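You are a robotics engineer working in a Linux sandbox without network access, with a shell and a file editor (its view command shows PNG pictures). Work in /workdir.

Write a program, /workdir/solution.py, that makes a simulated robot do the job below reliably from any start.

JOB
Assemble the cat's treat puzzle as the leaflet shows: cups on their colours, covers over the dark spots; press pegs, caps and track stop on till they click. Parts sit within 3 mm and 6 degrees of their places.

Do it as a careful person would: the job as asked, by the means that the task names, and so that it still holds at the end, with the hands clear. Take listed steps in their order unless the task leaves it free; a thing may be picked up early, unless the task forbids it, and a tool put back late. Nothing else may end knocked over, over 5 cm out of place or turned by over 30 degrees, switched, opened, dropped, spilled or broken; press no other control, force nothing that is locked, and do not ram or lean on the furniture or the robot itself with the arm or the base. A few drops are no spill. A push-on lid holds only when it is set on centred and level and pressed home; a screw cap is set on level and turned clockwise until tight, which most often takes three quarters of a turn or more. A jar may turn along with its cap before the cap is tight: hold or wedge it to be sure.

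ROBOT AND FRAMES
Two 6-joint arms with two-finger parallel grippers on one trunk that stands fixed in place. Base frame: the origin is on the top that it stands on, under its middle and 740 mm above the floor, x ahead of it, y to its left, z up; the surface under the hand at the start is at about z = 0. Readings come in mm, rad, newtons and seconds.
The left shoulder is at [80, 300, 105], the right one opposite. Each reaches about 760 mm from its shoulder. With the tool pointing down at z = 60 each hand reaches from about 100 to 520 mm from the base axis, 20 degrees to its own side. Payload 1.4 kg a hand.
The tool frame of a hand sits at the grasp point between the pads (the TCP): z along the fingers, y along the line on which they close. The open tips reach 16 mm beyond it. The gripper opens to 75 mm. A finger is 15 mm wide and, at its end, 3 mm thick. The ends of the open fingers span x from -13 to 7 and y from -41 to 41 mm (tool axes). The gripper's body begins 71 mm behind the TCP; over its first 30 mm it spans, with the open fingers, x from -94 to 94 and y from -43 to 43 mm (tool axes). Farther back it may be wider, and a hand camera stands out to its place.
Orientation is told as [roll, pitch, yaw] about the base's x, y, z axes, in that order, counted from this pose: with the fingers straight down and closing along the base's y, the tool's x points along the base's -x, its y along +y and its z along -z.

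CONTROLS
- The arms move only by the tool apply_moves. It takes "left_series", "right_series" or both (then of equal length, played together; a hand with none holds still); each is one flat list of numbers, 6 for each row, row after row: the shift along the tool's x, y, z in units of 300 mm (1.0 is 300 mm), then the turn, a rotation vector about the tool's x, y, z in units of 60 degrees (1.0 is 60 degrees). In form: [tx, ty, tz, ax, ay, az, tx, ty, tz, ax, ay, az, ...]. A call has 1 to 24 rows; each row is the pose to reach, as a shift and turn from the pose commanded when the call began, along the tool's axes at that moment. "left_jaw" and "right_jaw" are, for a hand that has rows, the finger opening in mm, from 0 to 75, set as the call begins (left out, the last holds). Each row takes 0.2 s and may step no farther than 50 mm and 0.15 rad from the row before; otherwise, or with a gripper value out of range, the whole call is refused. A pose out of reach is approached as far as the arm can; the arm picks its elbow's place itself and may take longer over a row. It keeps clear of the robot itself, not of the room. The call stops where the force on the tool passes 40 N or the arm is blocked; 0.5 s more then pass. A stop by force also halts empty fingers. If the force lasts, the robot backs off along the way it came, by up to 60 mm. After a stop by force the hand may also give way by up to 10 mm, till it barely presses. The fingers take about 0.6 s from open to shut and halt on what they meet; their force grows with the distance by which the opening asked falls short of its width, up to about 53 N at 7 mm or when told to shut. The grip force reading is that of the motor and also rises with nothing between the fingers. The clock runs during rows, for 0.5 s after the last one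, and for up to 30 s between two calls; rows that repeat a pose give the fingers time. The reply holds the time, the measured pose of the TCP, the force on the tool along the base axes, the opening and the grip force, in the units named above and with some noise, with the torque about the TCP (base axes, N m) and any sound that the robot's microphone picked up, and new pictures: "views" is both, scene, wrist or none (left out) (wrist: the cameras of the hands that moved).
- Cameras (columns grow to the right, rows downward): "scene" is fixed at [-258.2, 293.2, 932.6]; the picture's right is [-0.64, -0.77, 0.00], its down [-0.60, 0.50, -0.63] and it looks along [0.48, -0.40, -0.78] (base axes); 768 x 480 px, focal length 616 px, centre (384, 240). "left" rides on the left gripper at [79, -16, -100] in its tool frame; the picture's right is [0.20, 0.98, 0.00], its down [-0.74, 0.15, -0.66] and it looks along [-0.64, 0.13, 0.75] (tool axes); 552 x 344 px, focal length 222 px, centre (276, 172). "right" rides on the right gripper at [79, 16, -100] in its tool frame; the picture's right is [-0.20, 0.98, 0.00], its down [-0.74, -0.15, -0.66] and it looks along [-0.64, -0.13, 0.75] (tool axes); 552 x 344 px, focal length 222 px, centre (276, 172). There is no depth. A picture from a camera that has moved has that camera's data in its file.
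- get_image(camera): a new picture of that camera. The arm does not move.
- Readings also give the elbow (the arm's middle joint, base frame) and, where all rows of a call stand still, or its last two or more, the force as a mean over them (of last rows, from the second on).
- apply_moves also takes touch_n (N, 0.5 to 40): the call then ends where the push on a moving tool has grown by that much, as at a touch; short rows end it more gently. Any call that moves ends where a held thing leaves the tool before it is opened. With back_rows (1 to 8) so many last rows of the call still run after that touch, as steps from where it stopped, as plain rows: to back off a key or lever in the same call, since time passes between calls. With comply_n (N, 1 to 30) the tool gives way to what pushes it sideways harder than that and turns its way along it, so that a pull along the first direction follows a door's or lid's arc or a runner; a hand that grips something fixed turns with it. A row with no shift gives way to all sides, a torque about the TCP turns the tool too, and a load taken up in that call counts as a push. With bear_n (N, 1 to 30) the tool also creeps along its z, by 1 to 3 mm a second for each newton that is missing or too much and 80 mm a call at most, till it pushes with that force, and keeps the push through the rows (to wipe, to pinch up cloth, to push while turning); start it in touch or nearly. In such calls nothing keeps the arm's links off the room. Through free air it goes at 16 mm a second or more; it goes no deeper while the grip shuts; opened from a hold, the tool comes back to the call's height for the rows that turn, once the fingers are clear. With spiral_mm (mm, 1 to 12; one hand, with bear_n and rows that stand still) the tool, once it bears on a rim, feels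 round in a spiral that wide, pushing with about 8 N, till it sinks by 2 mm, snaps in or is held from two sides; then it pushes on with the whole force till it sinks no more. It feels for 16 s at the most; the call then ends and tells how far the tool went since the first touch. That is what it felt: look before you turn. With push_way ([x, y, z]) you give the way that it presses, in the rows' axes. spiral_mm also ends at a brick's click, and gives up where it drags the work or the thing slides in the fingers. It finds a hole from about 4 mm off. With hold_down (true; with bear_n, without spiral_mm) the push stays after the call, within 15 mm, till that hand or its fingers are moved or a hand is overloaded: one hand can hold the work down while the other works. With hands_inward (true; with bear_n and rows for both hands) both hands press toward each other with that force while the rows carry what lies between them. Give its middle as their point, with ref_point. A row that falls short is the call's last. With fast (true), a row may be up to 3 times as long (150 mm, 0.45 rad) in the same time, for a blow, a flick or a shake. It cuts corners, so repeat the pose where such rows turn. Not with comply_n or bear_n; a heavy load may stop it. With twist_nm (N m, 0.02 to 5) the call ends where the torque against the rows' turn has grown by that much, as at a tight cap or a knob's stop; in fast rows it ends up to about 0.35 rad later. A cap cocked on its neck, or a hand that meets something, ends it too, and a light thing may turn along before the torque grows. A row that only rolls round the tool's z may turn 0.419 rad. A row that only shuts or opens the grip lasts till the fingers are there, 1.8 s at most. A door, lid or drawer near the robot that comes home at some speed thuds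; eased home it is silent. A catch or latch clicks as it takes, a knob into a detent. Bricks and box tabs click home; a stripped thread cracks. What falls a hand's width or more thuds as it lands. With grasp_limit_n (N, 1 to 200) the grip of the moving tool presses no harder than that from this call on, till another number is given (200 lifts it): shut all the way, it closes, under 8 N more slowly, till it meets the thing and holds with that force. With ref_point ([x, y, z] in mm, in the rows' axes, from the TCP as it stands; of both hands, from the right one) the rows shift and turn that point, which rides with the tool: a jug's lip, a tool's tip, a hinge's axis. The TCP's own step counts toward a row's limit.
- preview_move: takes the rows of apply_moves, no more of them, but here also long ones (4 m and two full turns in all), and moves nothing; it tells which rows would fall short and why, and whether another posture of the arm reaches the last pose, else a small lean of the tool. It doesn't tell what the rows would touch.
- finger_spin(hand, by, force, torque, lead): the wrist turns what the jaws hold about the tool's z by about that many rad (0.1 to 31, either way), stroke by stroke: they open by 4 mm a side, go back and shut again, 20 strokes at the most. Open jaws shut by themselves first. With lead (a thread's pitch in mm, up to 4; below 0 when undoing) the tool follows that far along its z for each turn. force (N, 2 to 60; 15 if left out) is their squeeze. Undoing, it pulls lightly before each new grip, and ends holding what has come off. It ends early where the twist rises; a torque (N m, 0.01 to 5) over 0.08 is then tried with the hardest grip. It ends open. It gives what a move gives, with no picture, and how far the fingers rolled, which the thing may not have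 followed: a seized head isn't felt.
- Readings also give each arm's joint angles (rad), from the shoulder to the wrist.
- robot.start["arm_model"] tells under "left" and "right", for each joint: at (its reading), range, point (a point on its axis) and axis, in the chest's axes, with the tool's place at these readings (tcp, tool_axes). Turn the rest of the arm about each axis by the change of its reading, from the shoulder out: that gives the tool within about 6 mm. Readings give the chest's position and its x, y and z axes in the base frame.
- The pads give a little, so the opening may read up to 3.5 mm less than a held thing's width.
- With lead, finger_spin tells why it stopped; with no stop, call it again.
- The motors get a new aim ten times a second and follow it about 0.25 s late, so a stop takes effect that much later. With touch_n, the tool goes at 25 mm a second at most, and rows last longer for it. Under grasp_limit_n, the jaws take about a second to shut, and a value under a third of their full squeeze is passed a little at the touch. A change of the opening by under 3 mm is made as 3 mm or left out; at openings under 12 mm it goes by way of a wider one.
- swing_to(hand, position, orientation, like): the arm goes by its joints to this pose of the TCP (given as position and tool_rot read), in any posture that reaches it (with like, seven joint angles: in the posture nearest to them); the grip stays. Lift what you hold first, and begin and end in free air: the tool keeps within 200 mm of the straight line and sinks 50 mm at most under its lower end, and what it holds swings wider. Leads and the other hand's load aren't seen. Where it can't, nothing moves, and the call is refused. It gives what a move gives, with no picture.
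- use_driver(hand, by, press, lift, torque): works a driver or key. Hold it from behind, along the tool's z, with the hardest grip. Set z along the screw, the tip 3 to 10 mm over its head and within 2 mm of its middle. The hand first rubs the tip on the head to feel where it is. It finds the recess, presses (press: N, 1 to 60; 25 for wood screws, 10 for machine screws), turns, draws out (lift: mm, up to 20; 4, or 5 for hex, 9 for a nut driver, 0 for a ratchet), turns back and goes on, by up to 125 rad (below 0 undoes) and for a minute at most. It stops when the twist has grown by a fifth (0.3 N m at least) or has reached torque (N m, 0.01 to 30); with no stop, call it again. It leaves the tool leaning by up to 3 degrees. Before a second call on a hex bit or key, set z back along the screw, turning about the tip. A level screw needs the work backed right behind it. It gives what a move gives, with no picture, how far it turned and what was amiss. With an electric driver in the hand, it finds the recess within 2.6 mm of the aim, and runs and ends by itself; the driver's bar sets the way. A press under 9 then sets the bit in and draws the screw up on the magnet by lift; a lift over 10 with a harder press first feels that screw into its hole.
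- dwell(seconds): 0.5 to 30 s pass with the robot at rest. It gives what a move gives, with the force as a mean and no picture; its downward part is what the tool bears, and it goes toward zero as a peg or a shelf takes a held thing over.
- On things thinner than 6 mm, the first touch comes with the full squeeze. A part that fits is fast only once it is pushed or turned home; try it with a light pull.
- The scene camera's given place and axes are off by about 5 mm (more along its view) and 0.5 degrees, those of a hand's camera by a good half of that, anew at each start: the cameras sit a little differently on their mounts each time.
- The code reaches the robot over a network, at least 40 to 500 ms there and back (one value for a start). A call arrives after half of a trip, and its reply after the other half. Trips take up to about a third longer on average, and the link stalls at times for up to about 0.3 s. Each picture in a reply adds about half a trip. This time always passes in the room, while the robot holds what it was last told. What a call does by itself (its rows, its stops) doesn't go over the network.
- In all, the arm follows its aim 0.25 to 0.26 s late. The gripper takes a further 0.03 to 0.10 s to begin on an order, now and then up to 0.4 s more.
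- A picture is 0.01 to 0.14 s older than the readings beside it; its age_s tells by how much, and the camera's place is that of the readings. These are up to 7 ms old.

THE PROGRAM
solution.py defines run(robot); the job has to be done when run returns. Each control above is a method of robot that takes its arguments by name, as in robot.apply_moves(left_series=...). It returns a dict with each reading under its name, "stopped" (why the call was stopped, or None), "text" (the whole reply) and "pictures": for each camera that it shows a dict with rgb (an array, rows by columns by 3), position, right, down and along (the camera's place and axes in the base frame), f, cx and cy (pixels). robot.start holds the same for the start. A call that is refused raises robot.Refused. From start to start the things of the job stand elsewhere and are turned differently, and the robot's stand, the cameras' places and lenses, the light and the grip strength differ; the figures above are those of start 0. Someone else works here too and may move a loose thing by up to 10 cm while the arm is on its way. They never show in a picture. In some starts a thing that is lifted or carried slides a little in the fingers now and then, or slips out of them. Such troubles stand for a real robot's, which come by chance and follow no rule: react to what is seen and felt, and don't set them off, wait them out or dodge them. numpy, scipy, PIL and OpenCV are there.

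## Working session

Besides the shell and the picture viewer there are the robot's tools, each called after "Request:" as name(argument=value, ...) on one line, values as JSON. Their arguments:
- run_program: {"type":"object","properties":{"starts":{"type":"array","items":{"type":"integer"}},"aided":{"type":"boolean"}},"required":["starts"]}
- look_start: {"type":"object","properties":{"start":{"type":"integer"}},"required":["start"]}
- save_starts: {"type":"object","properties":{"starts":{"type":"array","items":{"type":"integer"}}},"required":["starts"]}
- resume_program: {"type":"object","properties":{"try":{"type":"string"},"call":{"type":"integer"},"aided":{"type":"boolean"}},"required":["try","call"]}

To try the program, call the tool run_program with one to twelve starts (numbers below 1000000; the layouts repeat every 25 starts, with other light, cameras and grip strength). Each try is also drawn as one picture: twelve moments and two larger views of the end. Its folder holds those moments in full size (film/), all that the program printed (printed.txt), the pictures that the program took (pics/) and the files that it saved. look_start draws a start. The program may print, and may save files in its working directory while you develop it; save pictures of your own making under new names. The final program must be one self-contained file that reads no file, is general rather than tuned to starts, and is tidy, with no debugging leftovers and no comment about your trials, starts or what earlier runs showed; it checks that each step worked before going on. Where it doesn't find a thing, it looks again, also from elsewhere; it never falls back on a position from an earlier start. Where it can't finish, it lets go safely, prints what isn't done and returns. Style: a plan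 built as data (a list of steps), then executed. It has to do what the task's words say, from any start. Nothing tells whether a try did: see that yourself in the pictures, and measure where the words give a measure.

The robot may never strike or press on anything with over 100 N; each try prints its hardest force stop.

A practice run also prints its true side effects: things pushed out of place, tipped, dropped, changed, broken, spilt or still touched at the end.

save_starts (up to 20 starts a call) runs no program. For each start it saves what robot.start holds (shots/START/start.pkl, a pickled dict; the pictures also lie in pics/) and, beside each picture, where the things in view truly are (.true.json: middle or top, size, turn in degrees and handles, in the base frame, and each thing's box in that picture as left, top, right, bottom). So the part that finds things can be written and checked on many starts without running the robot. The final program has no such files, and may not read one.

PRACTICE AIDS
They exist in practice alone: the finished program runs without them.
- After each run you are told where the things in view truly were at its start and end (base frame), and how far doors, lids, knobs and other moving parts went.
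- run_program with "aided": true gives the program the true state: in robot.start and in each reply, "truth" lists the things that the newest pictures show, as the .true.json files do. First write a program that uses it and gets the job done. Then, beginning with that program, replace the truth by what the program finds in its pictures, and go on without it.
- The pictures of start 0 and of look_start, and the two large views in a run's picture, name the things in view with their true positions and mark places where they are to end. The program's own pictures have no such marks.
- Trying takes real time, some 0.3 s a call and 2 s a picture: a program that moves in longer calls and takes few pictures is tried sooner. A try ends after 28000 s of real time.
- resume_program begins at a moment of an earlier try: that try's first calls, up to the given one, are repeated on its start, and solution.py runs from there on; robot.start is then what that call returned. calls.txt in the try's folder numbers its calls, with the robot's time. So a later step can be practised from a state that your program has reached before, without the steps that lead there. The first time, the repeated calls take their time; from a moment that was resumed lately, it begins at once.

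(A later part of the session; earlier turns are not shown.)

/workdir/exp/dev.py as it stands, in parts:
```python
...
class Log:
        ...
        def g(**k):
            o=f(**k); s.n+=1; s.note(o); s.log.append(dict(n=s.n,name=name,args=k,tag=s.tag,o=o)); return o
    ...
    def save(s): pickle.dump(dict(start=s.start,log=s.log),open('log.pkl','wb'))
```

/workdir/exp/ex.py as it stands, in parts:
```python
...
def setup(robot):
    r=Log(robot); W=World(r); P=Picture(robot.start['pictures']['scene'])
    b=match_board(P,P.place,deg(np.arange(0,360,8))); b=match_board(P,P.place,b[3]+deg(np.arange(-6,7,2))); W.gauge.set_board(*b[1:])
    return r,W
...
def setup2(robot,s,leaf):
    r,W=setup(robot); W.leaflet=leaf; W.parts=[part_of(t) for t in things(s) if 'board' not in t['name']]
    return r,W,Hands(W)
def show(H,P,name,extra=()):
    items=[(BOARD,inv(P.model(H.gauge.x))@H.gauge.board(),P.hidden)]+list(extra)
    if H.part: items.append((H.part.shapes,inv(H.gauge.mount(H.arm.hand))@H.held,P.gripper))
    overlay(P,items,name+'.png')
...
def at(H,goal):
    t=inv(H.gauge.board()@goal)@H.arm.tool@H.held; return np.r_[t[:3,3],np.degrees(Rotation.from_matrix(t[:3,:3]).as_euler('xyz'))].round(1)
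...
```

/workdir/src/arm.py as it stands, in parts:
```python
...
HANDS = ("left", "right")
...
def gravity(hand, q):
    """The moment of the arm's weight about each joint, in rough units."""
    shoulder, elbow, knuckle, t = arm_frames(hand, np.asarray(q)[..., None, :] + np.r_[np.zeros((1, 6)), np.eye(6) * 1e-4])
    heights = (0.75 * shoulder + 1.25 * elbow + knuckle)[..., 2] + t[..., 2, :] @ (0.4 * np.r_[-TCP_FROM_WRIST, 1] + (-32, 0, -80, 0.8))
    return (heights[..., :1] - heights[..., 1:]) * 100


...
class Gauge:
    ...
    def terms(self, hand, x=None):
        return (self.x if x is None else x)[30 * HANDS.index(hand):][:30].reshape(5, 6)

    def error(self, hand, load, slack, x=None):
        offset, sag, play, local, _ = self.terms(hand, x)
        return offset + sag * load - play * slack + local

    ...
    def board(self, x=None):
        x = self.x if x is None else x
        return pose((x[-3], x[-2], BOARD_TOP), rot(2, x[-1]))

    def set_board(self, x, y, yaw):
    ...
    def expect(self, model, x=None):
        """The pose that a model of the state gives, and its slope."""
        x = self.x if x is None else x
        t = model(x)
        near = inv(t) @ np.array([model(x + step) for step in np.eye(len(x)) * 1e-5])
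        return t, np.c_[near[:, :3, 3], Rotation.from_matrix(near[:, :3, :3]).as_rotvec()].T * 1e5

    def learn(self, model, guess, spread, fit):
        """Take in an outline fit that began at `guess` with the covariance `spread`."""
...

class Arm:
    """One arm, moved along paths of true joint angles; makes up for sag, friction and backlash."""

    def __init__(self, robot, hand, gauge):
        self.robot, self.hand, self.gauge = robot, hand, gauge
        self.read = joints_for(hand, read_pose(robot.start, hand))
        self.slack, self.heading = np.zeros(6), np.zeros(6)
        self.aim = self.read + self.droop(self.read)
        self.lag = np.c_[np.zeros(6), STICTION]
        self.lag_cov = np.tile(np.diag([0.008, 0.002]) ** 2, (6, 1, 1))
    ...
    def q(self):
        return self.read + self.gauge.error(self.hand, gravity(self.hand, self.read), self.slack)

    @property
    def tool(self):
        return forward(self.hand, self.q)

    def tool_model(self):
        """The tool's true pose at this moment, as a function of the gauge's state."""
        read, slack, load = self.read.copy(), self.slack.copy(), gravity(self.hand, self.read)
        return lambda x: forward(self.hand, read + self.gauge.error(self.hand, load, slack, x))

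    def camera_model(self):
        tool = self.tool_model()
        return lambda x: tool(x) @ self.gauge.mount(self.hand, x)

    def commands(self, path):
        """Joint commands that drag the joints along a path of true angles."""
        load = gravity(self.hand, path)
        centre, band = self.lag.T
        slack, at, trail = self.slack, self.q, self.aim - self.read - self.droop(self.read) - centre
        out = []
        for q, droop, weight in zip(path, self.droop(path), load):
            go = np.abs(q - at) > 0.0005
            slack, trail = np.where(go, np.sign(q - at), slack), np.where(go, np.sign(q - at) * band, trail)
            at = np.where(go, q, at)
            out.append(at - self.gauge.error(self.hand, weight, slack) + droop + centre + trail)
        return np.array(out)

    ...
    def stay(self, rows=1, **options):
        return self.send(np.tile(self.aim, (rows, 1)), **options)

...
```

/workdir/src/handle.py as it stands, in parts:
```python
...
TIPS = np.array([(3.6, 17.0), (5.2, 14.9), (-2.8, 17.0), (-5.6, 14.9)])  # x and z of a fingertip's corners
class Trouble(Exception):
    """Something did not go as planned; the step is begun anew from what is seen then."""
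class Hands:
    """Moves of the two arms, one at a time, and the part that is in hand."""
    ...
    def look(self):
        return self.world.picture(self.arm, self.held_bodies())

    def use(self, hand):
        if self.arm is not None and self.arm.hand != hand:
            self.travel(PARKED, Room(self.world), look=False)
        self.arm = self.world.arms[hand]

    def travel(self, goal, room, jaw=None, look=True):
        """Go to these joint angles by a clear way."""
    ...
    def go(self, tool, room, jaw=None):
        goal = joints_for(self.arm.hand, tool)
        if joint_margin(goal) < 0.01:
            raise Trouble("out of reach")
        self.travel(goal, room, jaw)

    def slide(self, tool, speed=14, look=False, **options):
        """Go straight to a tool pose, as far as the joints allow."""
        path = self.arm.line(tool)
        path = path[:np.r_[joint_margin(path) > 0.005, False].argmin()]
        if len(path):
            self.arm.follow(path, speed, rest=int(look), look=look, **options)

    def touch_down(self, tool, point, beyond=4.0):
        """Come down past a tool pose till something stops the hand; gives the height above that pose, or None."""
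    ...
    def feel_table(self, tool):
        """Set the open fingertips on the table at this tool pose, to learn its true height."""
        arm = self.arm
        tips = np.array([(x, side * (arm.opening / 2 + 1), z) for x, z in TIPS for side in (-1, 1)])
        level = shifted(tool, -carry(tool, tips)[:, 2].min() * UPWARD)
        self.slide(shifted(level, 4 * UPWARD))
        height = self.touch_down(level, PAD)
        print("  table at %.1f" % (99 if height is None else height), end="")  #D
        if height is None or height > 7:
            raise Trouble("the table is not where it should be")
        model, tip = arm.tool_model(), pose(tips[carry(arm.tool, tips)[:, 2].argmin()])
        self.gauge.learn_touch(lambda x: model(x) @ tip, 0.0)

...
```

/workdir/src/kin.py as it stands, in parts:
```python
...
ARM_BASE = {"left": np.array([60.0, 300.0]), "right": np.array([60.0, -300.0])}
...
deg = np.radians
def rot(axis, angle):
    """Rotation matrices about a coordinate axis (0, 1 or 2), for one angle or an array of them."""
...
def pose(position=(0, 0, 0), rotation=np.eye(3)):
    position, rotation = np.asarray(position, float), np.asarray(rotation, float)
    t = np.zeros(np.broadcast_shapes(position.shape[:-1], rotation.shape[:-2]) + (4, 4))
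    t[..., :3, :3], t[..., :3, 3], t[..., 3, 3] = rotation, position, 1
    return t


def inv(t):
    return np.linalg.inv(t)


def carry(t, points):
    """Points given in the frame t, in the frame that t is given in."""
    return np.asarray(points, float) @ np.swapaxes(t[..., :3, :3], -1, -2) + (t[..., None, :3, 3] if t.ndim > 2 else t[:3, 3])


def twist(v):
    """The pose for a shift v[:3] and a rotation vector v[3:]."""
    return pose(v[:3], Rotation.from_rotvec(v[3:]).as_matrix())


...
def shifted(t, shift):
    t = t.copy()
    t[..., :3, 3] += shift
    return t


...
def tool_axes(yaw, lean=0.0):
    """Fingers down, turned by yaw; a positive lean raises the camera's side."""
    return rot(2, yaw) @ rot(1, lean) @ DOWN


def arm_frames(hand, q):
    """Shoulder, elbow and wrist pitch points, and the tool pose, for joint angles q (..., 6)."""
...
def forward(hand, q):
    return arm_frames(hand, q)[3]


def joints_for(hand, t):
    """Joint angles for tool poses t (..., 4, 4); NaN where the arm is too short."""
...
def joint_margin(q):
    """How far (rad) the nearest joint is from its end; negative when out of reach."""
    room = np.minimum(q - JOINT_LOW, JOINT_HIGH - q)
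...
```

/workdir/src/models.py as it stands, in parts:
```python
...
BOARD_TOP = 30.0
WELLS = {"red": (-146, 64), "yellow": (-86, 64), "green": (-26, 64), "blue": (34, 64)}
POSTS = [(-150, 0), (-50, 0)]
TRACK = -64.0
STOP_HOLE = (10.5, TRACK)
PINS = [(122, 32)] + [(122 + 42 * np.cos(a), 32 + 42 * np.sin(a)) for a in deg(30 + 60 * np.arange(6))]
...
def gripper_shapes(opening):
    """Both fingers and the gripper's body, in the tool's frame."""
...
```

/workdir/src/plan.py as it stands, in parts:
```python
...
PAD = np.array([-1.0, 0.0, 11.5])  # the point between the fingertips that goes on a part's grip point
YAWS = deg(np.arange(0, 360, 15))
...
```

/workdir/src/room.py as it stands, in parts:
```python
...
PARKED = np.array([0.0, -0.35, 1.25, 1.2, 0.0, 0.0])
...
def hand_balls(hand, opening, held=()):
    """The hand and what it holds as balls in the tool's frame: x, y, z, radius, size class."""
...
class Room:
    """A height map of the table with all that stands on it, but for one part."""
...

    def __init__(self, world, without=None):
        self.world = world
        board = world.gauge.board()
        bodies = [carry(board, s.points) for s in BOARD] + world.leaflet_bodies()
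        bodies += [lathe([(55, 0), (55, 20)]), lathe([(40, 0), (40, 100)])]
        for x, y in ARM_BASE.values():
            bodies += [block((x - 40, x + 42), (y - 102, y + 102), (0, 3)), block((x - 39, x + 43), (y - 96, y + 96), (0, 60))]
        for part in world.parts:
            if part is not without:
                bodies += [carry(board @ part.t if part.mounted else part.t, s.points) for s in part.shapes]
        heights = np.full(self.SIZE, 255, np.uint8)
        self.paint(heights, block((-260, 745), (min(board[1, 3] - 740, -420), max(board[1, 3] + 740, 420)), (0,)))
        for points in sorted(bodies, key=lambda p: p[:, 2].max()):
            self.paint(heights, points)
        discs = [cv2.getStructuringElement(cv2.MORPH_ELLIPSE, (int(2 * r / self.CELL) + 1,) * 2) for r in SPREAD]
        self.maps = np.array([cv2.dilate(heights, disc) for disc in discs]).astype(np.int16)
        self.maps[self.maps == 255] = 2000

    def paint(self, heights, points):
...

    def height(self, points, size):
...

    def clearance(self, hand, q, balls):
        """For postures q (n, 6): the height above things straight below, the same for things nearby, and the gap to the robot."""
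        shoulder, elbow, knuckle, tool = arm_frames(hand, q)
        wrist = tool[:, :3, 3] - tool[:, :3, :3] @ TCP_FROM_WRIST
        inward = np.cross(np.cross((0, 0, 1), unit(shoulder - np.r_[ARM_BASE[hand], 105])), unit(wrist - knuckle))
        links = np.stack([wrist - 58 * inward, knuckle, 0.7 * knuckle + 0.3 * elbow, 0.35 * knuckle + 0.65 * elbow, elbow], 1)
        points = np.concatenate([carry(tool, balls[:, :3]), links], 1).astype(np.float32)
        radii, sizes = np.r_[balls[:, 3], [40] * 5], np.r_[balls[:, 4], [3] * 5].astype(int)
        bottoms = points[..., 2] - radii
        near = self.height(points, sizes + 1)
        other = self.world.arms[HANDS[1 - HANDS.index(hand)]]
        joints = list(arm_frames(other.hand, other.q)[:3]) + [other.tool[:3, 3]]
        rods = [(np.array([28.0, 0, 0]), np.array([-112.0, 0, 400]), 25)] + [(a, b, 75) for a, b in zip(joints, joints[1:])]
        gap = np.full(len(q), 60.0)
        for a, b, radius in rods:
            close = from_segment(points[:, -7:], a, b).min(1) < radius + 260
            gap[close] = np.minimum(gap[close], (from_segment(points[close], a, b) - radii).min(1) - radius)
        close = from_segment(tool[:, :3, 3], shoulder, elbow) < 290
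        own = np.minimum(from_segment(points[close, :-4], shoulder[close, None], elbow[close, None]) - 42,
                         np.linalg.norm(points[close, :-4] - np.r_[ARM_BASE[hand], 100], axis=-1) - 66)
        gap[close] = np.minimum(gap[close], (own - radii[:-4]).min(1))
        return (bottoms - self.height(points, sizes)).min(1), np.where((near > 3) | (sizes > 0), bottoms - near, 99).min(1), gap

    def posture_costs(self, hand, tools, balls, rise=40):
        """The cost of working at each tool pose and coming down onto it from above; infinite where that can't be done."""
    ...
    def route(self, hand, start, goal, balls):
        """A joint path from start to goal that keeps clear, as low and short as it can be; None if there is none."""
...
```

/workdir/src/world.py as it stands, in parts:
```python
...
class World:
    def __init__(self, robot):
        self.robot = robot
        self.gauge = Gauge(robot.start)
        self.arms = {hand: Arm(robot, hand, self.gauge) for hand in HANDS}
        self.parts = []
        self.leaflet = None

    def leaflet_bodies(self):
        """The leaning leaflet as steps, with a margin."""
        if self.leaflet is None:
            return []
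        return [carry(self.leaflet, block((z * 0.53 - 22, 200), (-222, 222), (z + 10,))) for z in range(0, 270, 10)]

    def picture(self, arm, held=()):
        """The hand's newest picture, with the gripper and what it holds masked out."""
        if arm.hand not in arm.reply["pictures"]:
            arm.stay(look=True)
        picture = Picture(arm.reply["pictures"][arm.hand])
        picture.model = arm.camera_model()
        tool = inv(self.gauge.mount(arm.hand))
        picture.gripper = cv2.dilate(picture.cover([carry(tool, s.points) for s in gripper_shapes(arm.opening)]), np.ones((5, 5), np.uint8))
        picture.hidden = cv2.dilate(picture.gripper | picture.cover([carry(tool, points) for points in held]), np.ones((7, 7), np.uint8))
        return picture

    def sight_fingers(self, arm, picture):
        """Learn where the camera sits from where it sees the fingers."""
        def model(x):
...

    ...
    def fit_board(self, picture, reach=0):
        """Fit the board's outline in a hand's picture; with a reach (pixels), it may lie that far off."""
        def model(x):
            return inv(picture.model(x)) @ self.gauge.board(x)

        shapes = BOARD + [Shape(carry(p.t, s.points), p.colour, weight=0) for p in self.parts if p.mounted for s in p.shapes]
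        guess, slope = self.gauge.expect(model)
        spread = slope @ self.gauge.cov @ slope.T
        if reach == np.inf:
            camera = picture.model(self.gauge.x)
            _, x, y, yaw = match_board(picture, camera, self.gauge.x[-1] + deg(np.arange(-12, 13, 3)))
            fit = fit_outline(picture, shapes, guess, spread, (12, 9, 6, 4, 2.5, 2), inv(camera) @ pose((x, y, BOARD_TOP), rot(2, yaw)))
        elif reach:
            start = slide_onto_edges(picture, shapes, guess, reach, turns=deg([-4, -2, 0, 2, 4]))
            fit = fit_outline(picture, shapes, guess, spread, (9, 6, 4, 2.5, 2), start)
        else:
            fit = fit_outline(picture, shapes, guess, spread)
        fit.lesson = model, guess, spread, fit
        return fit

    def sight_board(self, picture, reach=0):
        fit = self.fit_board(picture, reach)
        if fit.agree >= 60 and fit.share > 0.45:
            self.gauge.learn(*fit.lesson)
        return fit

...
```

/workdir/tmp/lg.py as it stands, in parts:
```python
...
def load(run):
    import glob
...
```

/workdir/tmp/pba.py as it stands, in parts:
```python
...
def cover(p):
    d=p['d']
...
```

```bash
cd /workdir
python - <<'E'
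s=open('src/arm.py').read()
a=s.index('    def tool_model(self):');b=s.index('    def commands(')
s=s[:a]+'''    def stance(self):
        return Stance(self.gauge, self.hand, self.read.copy(), self.slack.copy())

'''+s[b:]
s=s.replace('''class Arm:
''','''class Stance:
    """An arm's readings at one moment, and its true poses then, as the gauge's state x tells them."""

    def __init__(self, gauge, hand, read, slack):
        self.gauge, self.hand, self.read, self.slack, self.load = gauge, hand, read, slack, gravity(hand, read)

    def joints(self, x=None):
        return self.read + self.gauge.error(self.hand, self.load, self.slack, x)

    def tool(self, x=None):
        return forward(self.hand, self.joints(x))

    def camera(self, x=None):
        return self.tool(x) @ self.gauge.mount(self.hand, x)


class Arm:
''')
s=s.replace("        return self.read + self.gauge.error(self.hand, gravity(self.hand, self.read), self.slack)\n","        return self.stance().joints()\n")
s=s.replace("        return forward(self.hand, self.q)\n","        return self.stance().tool()\n")
s=s.replace('''        near = inv(t) @ np.array([model(x + step) for step in np.eye(len(x)) * 1e-5])
''','''        near = inv(t) @ model(x + np.eye(len(x)) * 1e-5)
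''')
s=s.replace('''        return (self.x if x is None else x)[30 * HANDS.index(hand):][:30].reshape(5, 6)
''','''        x = self.x if x is None else x
        return [x[..., k:k + 6] for k in 30 * HANDS.index(hand) + 6 * np.arange(5)]
''')
s=s.replace("        return pose((x[-3], x[-2], BOARD_TOP), rot(2, x[-1]))","        return pose(x[..., -3:] * (1, 1, 0) + (0, 0, BOARD_TOP), rot(2, x[..., -1]))")
open('src/arm.py','w').write(s)
s=open('src/kin.py').read()
s=s.replace("pose(v[:3], Rotation.from_rotvec(v[3:]).as_matrix())","pose(v[..., :3], Rotation.from_rotvec(v[..., 3:]).as_matrix())")
open('src/kin.py','w').write(s)
s=open('src/world.py').read()
s=s.replace("picture.model = arm.camera_model()","picture.stance = arm.stance()").replace("picture.model(self.gauge.x)","picture.stance.camera()").replace("picture.model(x)","picture.stance.camera(x)")
s=s.replace('''        self.leaflet = None
''','''        self.leaflet = []
''').replace('''        if self.leaflet is None:
            return []
        return [carry(self.leaflet, block((z * 0.53 - 22, 200), (-222, 222), (z + 10,))) for z in range(0, 270, 10)]''','''        return [carry(t, block((z * 0.53 - 22, 200), (-222, 222), (z + 10,))) for z in range(0, 270, 10) for t in self.leaflet]''')
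open('src/world.py','w').write(s)
s=open('src/handle.py').read()
s=s.replace("model, tip = arm.tool_model(), pose(","stance, tip = arm.stance(), pose(").replace("lambda x: model(x) @ tip","lambda x: stance.tool(x) @ tip")
open('src/handle.py','w').write(s)
s=open('src/room.py').read()
s=s.replace("def __init__(self, world, without=None):","def __init__(self, world, without=None, floor=0):").replace("max(board[1, 3] + 740, 420)), (0,)))","max(board[1, 3] + 740, 420)), (floor,)))")
s=s.replace("        for points in sorted(bodies, key=lambda p: p[:, 2].max()):\n            self.paint(heights, points)","        for points in sorted(bodies, key=lambda p: p[:, 2].max()):\n            if points[:, 2].max() > floor:\n                self.paint(heights, points)")
s=s.replace('''        other = self.world.arms[HANDS[1 - HANDS.index(hand)]]
        joints = list(arm_frames(other.hand, other.q)[:3]) + [other.tool[:3, 3]]
''','''        *joints, other = arm_frames(HANDS[1 - HANDS.index(hand)], PARKED)
        joints.append(other[:3, 3])
''')
open('src/room.py','w').write(s)
for f in ('exp/ex.py','exp/ex2.py'):
    s=open(f).read().replace("P.model(H.gauge.x)","P.stance.camera()").replace("W.leaflet=leaf","W.leaflet=[leaf]"); open(f,'w').write(s)
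E
cat > src/survey.py <<'E'
from handle import *

# ---------------------------------------------------------------- looking round
LANDMARKS = np.array([(*place, 0) for place in [*WELLS.values(), *POSTS, STOP_HOLE, PINS[0], (-170, TRACK), (-83, TRACK), (145, -70)]])


class Survey:
    """Views of the table from the hands' cameras, and how often each patch of it has been seen."""

    def __init__(self, hands):
        self.hands, self.world, self.gauge = hands, hands.world, hands.gauge
        self.views = []
        self.random = np.random.default_rng(0)

    def lay_out(self):
        """The patches of the table where a loose part may lie."""
        cells = block(np.arange(30, 680, 30.0), self.gauge.x[-2] + np.arange(-600, 601, 30.0), (10,))
        self.cells = cells[Room(self.world).height(cells, 0) < 25]
        self.seen = np.zeros(len(self.cells))

    def in_sight(self, hand, cameras, points):
        """From 0 to 1 for each camera pose and point: how well the point shows there."""
        lens = Picture(self.world.robot.start["pictures"][hand])
        mask = self.world.gripper_mask(lens, hand, 75)
        seen_at = carry(inv(cameras), points)
        pixels, far = lens.project(seen_at), np.linalg.norm(seen_at, axis=-1)
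        steep = (cameras[:, None, 2, 3] - points[:, 2]) / far
        return lens.inside(pixels, 14) * (lens.at(mask, pixels) == 0) * (seen_at[..., 2] > 0) * ramp(far, 560, 380) * ramp(steep, 0.35, 0.65)

    def stands(self, hand, room):
        """Postures from which a hand's camera looks down on the table."""
        n, mount, draw = 6000, self.gauge.mount(hand), self.random.uniform
        axes = tool_axes(draw(-np.pi, np.pi, n), draw(-0.45, 0.8, n))
        places = np.c_[ARM_BASE[hand] + draw((-100, -620), (560, 620), (n, 2)), draw(95, 270, n)]
        q = joints_for(hand, pose(places, axes))
        q = q[(joint_margin(q) > 0.1) & (np.abs(q[:, 0]) < 2.0)]
        below, nearby, gap = room.clearance(hand, q, hand_balls(hand, 75))
        q = q[(below > 15) & (nearby > 5) & (gap > 35)]
        return q, forward(hand, q) @ mount

    def view(self, q, room, reach=0):
        hands = self.hands
        hands.travel(q, room, jaw=75)
        picture = hands.look()
        fit = self.world.sight_board(picture, reach)
        self.views.append(picture)
        self.seen += self.in_sight(hands.arm.hand, picture.stance.camera()[None], self.cells)[0]
        return picture, fit

    def calibrate(self, hand, room):
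        """Look at the board from postures that differ as much as they can."""
        self.hands.use(hand, room)
        q, cameras = self.stands(hand, room)
        shows = self.in_sight(hand, cameras, carry(self.gauge.board(), LANDMARKS)).mean(1)
        covers = self.in_sight(hand, cameras, self.cells)
        novelty, good = np.full(len(q), 1.0), 0
        for _ in range(12):
            worth = ramp(shows / shows.max(), 0.15, 0.75) * novelty * (1 + covers @ 0.3 ** self.seen / 150) if good > 1 else shows * np.minimum(novelty, 0.6)
            k = worth.argmax()
            novelty = np.minimum(novelty if good else 9, np.linalg.norm((q - q[k]) * (1, 1.5, 1, 1, 1, 0.5), axis=1))
            picture, fit = self.view(q[k], room, np.inf if good < 2 else 0)
            print(hand, "cal", fit.agree, fit.seen, round(shows[k], 2), q[k].round(1))  #D
            good += fit.trusted
            if good <= 2:
                self.world.sight_fingers(self.hands.arm, picture)
            if good == 7:
                return
        raise Trouble("the board was not seen well enough")

    def sweep(self, hand, room, wanted, least):
        """Take the view that shows most of the wanted patches, if it shows enough of them."""
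        q, cameras = self.stands(hand, room)
        worth = self.in_sight(hand, cameras, self.cells) @ wanted
        if worth.max() < least:
            return None
        self.hands.use(hand, room)
        return self.view(q[worth.argmax()], room)[0]
E
python - <<'E'
s=open('/workdir/src/world.py').read()
s=s.replace('''    def picture(self, arm, held=()):''','''    def gripper_mask(self, picture, hand, opening):
        tool = inv(self.gauge.mount(hand))
        return cv2.dilate(picture.cover([carry(tool, s.points) for s in gripper_shapes(opening)]), np.ones((5, 5), np.uint8))

    def picture(self, arm, held=()):''')
s=s.replace("picture.gripper = cv2.dilate(picture.cover([carry(tool, s.points) for s in gripper_shapes(arm.opening)]), np.ones((5, 5), np.uint8))","picture.gripper = self.gripper_mask(picture, arm.hand, arm.opening)")
s=s.replace("        fit.lesson = model, guess, spread, fit\n","        fit.lesson, fit.trusted = (model, guess, spread), fit.agree >= 60 and fit.share > 0.45\n").replace("        if fit.agree >= 60 and fit.share > 0.45:\n            self.gauge.learn(*fit.lesson)","        if fit.trusted:\n            self.gauge.learn(*fit.lesson, fit)")
open('/workdir/src/world.py','w').write(s)
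s=open('/workdir/src/handle.py').read()
s=s.replace('''    def use(self, hand):
        if self.arm is not None and self.arm.hand != hand:
            self.travel(PARKED, Room(self.world), look=False)''','''    def use(self, hand, room=None):
        if self.arm is not None and self.arm.hand != hand:
            self.travel(PARKED, room or Room(self.world), look=False)''')
open('/workdir/src/handle.py','w').write(s)
E
cat > solution.py <<'E'
import sys; sys.path.insert(0,'/workdir/exp')
from ex2 import *
from survey import *
def run(robot):
    r,W=setup(robot); H=Hands(W); S=Survey(H); g=W.gauge; info=[]
    try:
        S.lay_out(); W.leaflet=[pose((505,g.x[-2]+d,0)) for d in (-130,130)]; room=Room(W,floor=55)
        H.use('right',room)
        for hand in HANDS:
            S.calibrate(hand,room)
            for k in range(5):
                if S.sweep(hand,room,ramp(S.seen,1.6,0.3),12) is None: break
            print(hand,'swept',k,'unseen',(S.seen<.5).sum(),len(S.seen))
            arm=H.arm; rr=Room(W)
            for lean in (0,-40,25):
                tools=np.array([g.board()@pose(np.array([u,v,20.0]),tool_axes(y,deg(lean))) for y in YAWS for u,v in ((70,-30),(100,-60),(10,10))])
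                c=rr.posture_costs(hand,tools,hand_balls(hand,8))
                if not np.isfinite(c.min()): continue
                T=tools[c.argmin()]; H.go(shifted(T,(0,0,60)),room,jaw=8); H.slide(shifted(T,(0,0,8)),look=True); P=H.look(); f=W.sight_board(P)
                tips=np.array([(x,s*5,z) for x,z in TIPS for s in (-1,1)]); level=shifted(T,(0,0,30-carry(T,tips)[:,2].min())); H.slide(shifted(level,(0,0,4))); h=H.touch_down(level,PAD)
                arm.stay(look=True,free=False); P=H.look(); f2=W.fit_board(P); h2=carry(inv(f2.t)@inv(g.mount(hand)),tips)[:,2].min()
                print(hand,'TOUCH lean',lean,f.agree,f.seen,'h %.1f seen %.1f'%(h,h2),arm.reply[hand+'_ft_force'],g.terms(hand)[4][:3]); H.slide(shifted(T,(0,0,60)))
        H.use('left',room); scene=r.get_image(camera='scene')
        print('board',g.x[-3:-1],np.degrees(g.x[-1]),[(t['centre'],t['yaw']) for t in r.start['truth'] if 'board' in t['name']])
    finally:
        for p in S.views: p.rgb=(p.rgb*255).round().astype(np.uint8); del p.soft,p.hsv
        pickle.dump(dict(views=S.views,gauge=g),open('views.pkl','wb')); r.save()
E
cat > tmp/fake.py <<'E'
# kinematic stand-in for the robot: checks code paths without the simulator
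import sys,pickle; sys.path.insert(0,'/workdir/exp')
from ex import *
E
python - <<'E'
import sys; sys.path.insert(0,'/workdir/exp')
from ex2 import *
from survey import *
import time
for s in (0,3):
    class R: start=pickle.load(open(f'/workdir/shots/{s}/start.pkl','rb')); Refused=Exception
    r,W=setup(R); H=Hands(W); S=Survey(H); S.lay_out(); g=W.gauge; W.leaflet=[pose((505,g.x[-2]+d,0)) for d in (-130,130)]; room=Room(W,floor=55)
    for hand in HANDS:
        t=time.time(); q,c=S.stands(hand,room); sh=S.in_sight(hand,c,carry(g.board(),LANDMARKS)).mean(1); cv=S.in_sight(hand,c,S.cells); print(len(q),np.percentile(sh,[50,90,100]),cv.sum(1).max(),len(S.cells),time.time()-t, room.route(hand,W.arms[hand].q,PARKED,hand_balls(hand,75)) is not None)
    P=W.picture(W.arms['right']); t=time.time(); f=W.sight_board(P,np.inf); print(f.agree,f.seen,time.time()-t); print(W.sight_fingers(W.arms['right'],P).share)
E
```

```text
193 [0.   0.47 0.83] 171.156820062229 767 0.19408845901489258 True
323 [0.09 0.59 0.82] 165.00264809598264 767 0.2631673812866211 True
41 249 0.3261401653289795
0.8623481781376519
342 [0.18 0.64 0.89] 174.6211554144726 771 0.17272043228149414 True
184 [0.02 0.35 0.82] 166.33917813471896 771 0.07887077331542969 True
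42 421 0.3334167003631592
0.7773109243697479
```

```bash
cd /workdir; python - <<'E'
s=open('src/survey.py').read()
a=s.index("        n, mount, draw");b=s.index("        below, nearby, gap")
s=s[:a]+'''        q = self.random.uniform((-2.0, -0.7, 0.7, -0.4, -0.7, -1.95), (2.0, 1.2, 2.6, 1.43, 0.7, 1.95), (16000, 6))
        tools, mount = forward(hand, q), self.gauge.mount(hand)
        q = q[(tools[:, 2, 3] > 95) & (tools[:, 2, 3] < 280) & (tools[:, 2, :3] @ mount[:3, 2] < -0.55) & (tools[:, 2, 2] < -0.6)]
'''+s[b:]
open('src/survey.py','w').write(s)
E
python - <<'E'
import sys; sys.path.insert(0,'/workdir/exp')
from ex2 import *
from survey import *
import time
for s in (0,3):
    class R: start=pickle.load(open(f'/workdir/shots/{s}/start.pkl','rb')); Refused=Exception
    r,W=setup(R); H=Hands(W); S=Survey(H); S.lay_out(); g=W.gauge; W.leaflet=[pose((505,g.x[-2]+d,0)) for d in (-130,130)]; room=Room(W,floor=55)
    for hand in HANDS:
        t=time.time(); q,c=S.stands(hand,room); sh=S.in_sight(hand,c,carry(g.board(),LANDMARKS)).mean(1); cv=S.in_sight(hand,c,S.cells); print(len(q),np.percentile(sh,[50,90,100]),cv.sum(1).max(),len(S.cells),time.time()-t)
E
```

```text
335 [0.03 0.55 0.89] 166.92028758456394 767 0.188093900680542
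539 [0.09 0.64 0.91] 178.540803859956 767 0.26431822776794434
580 [0.12 0.62 0.98] 153.14357832729561 771 0.3397672176361084
333 [0.   0.46 0.87] 164.6809196812087 771 0.14581680297851562
```

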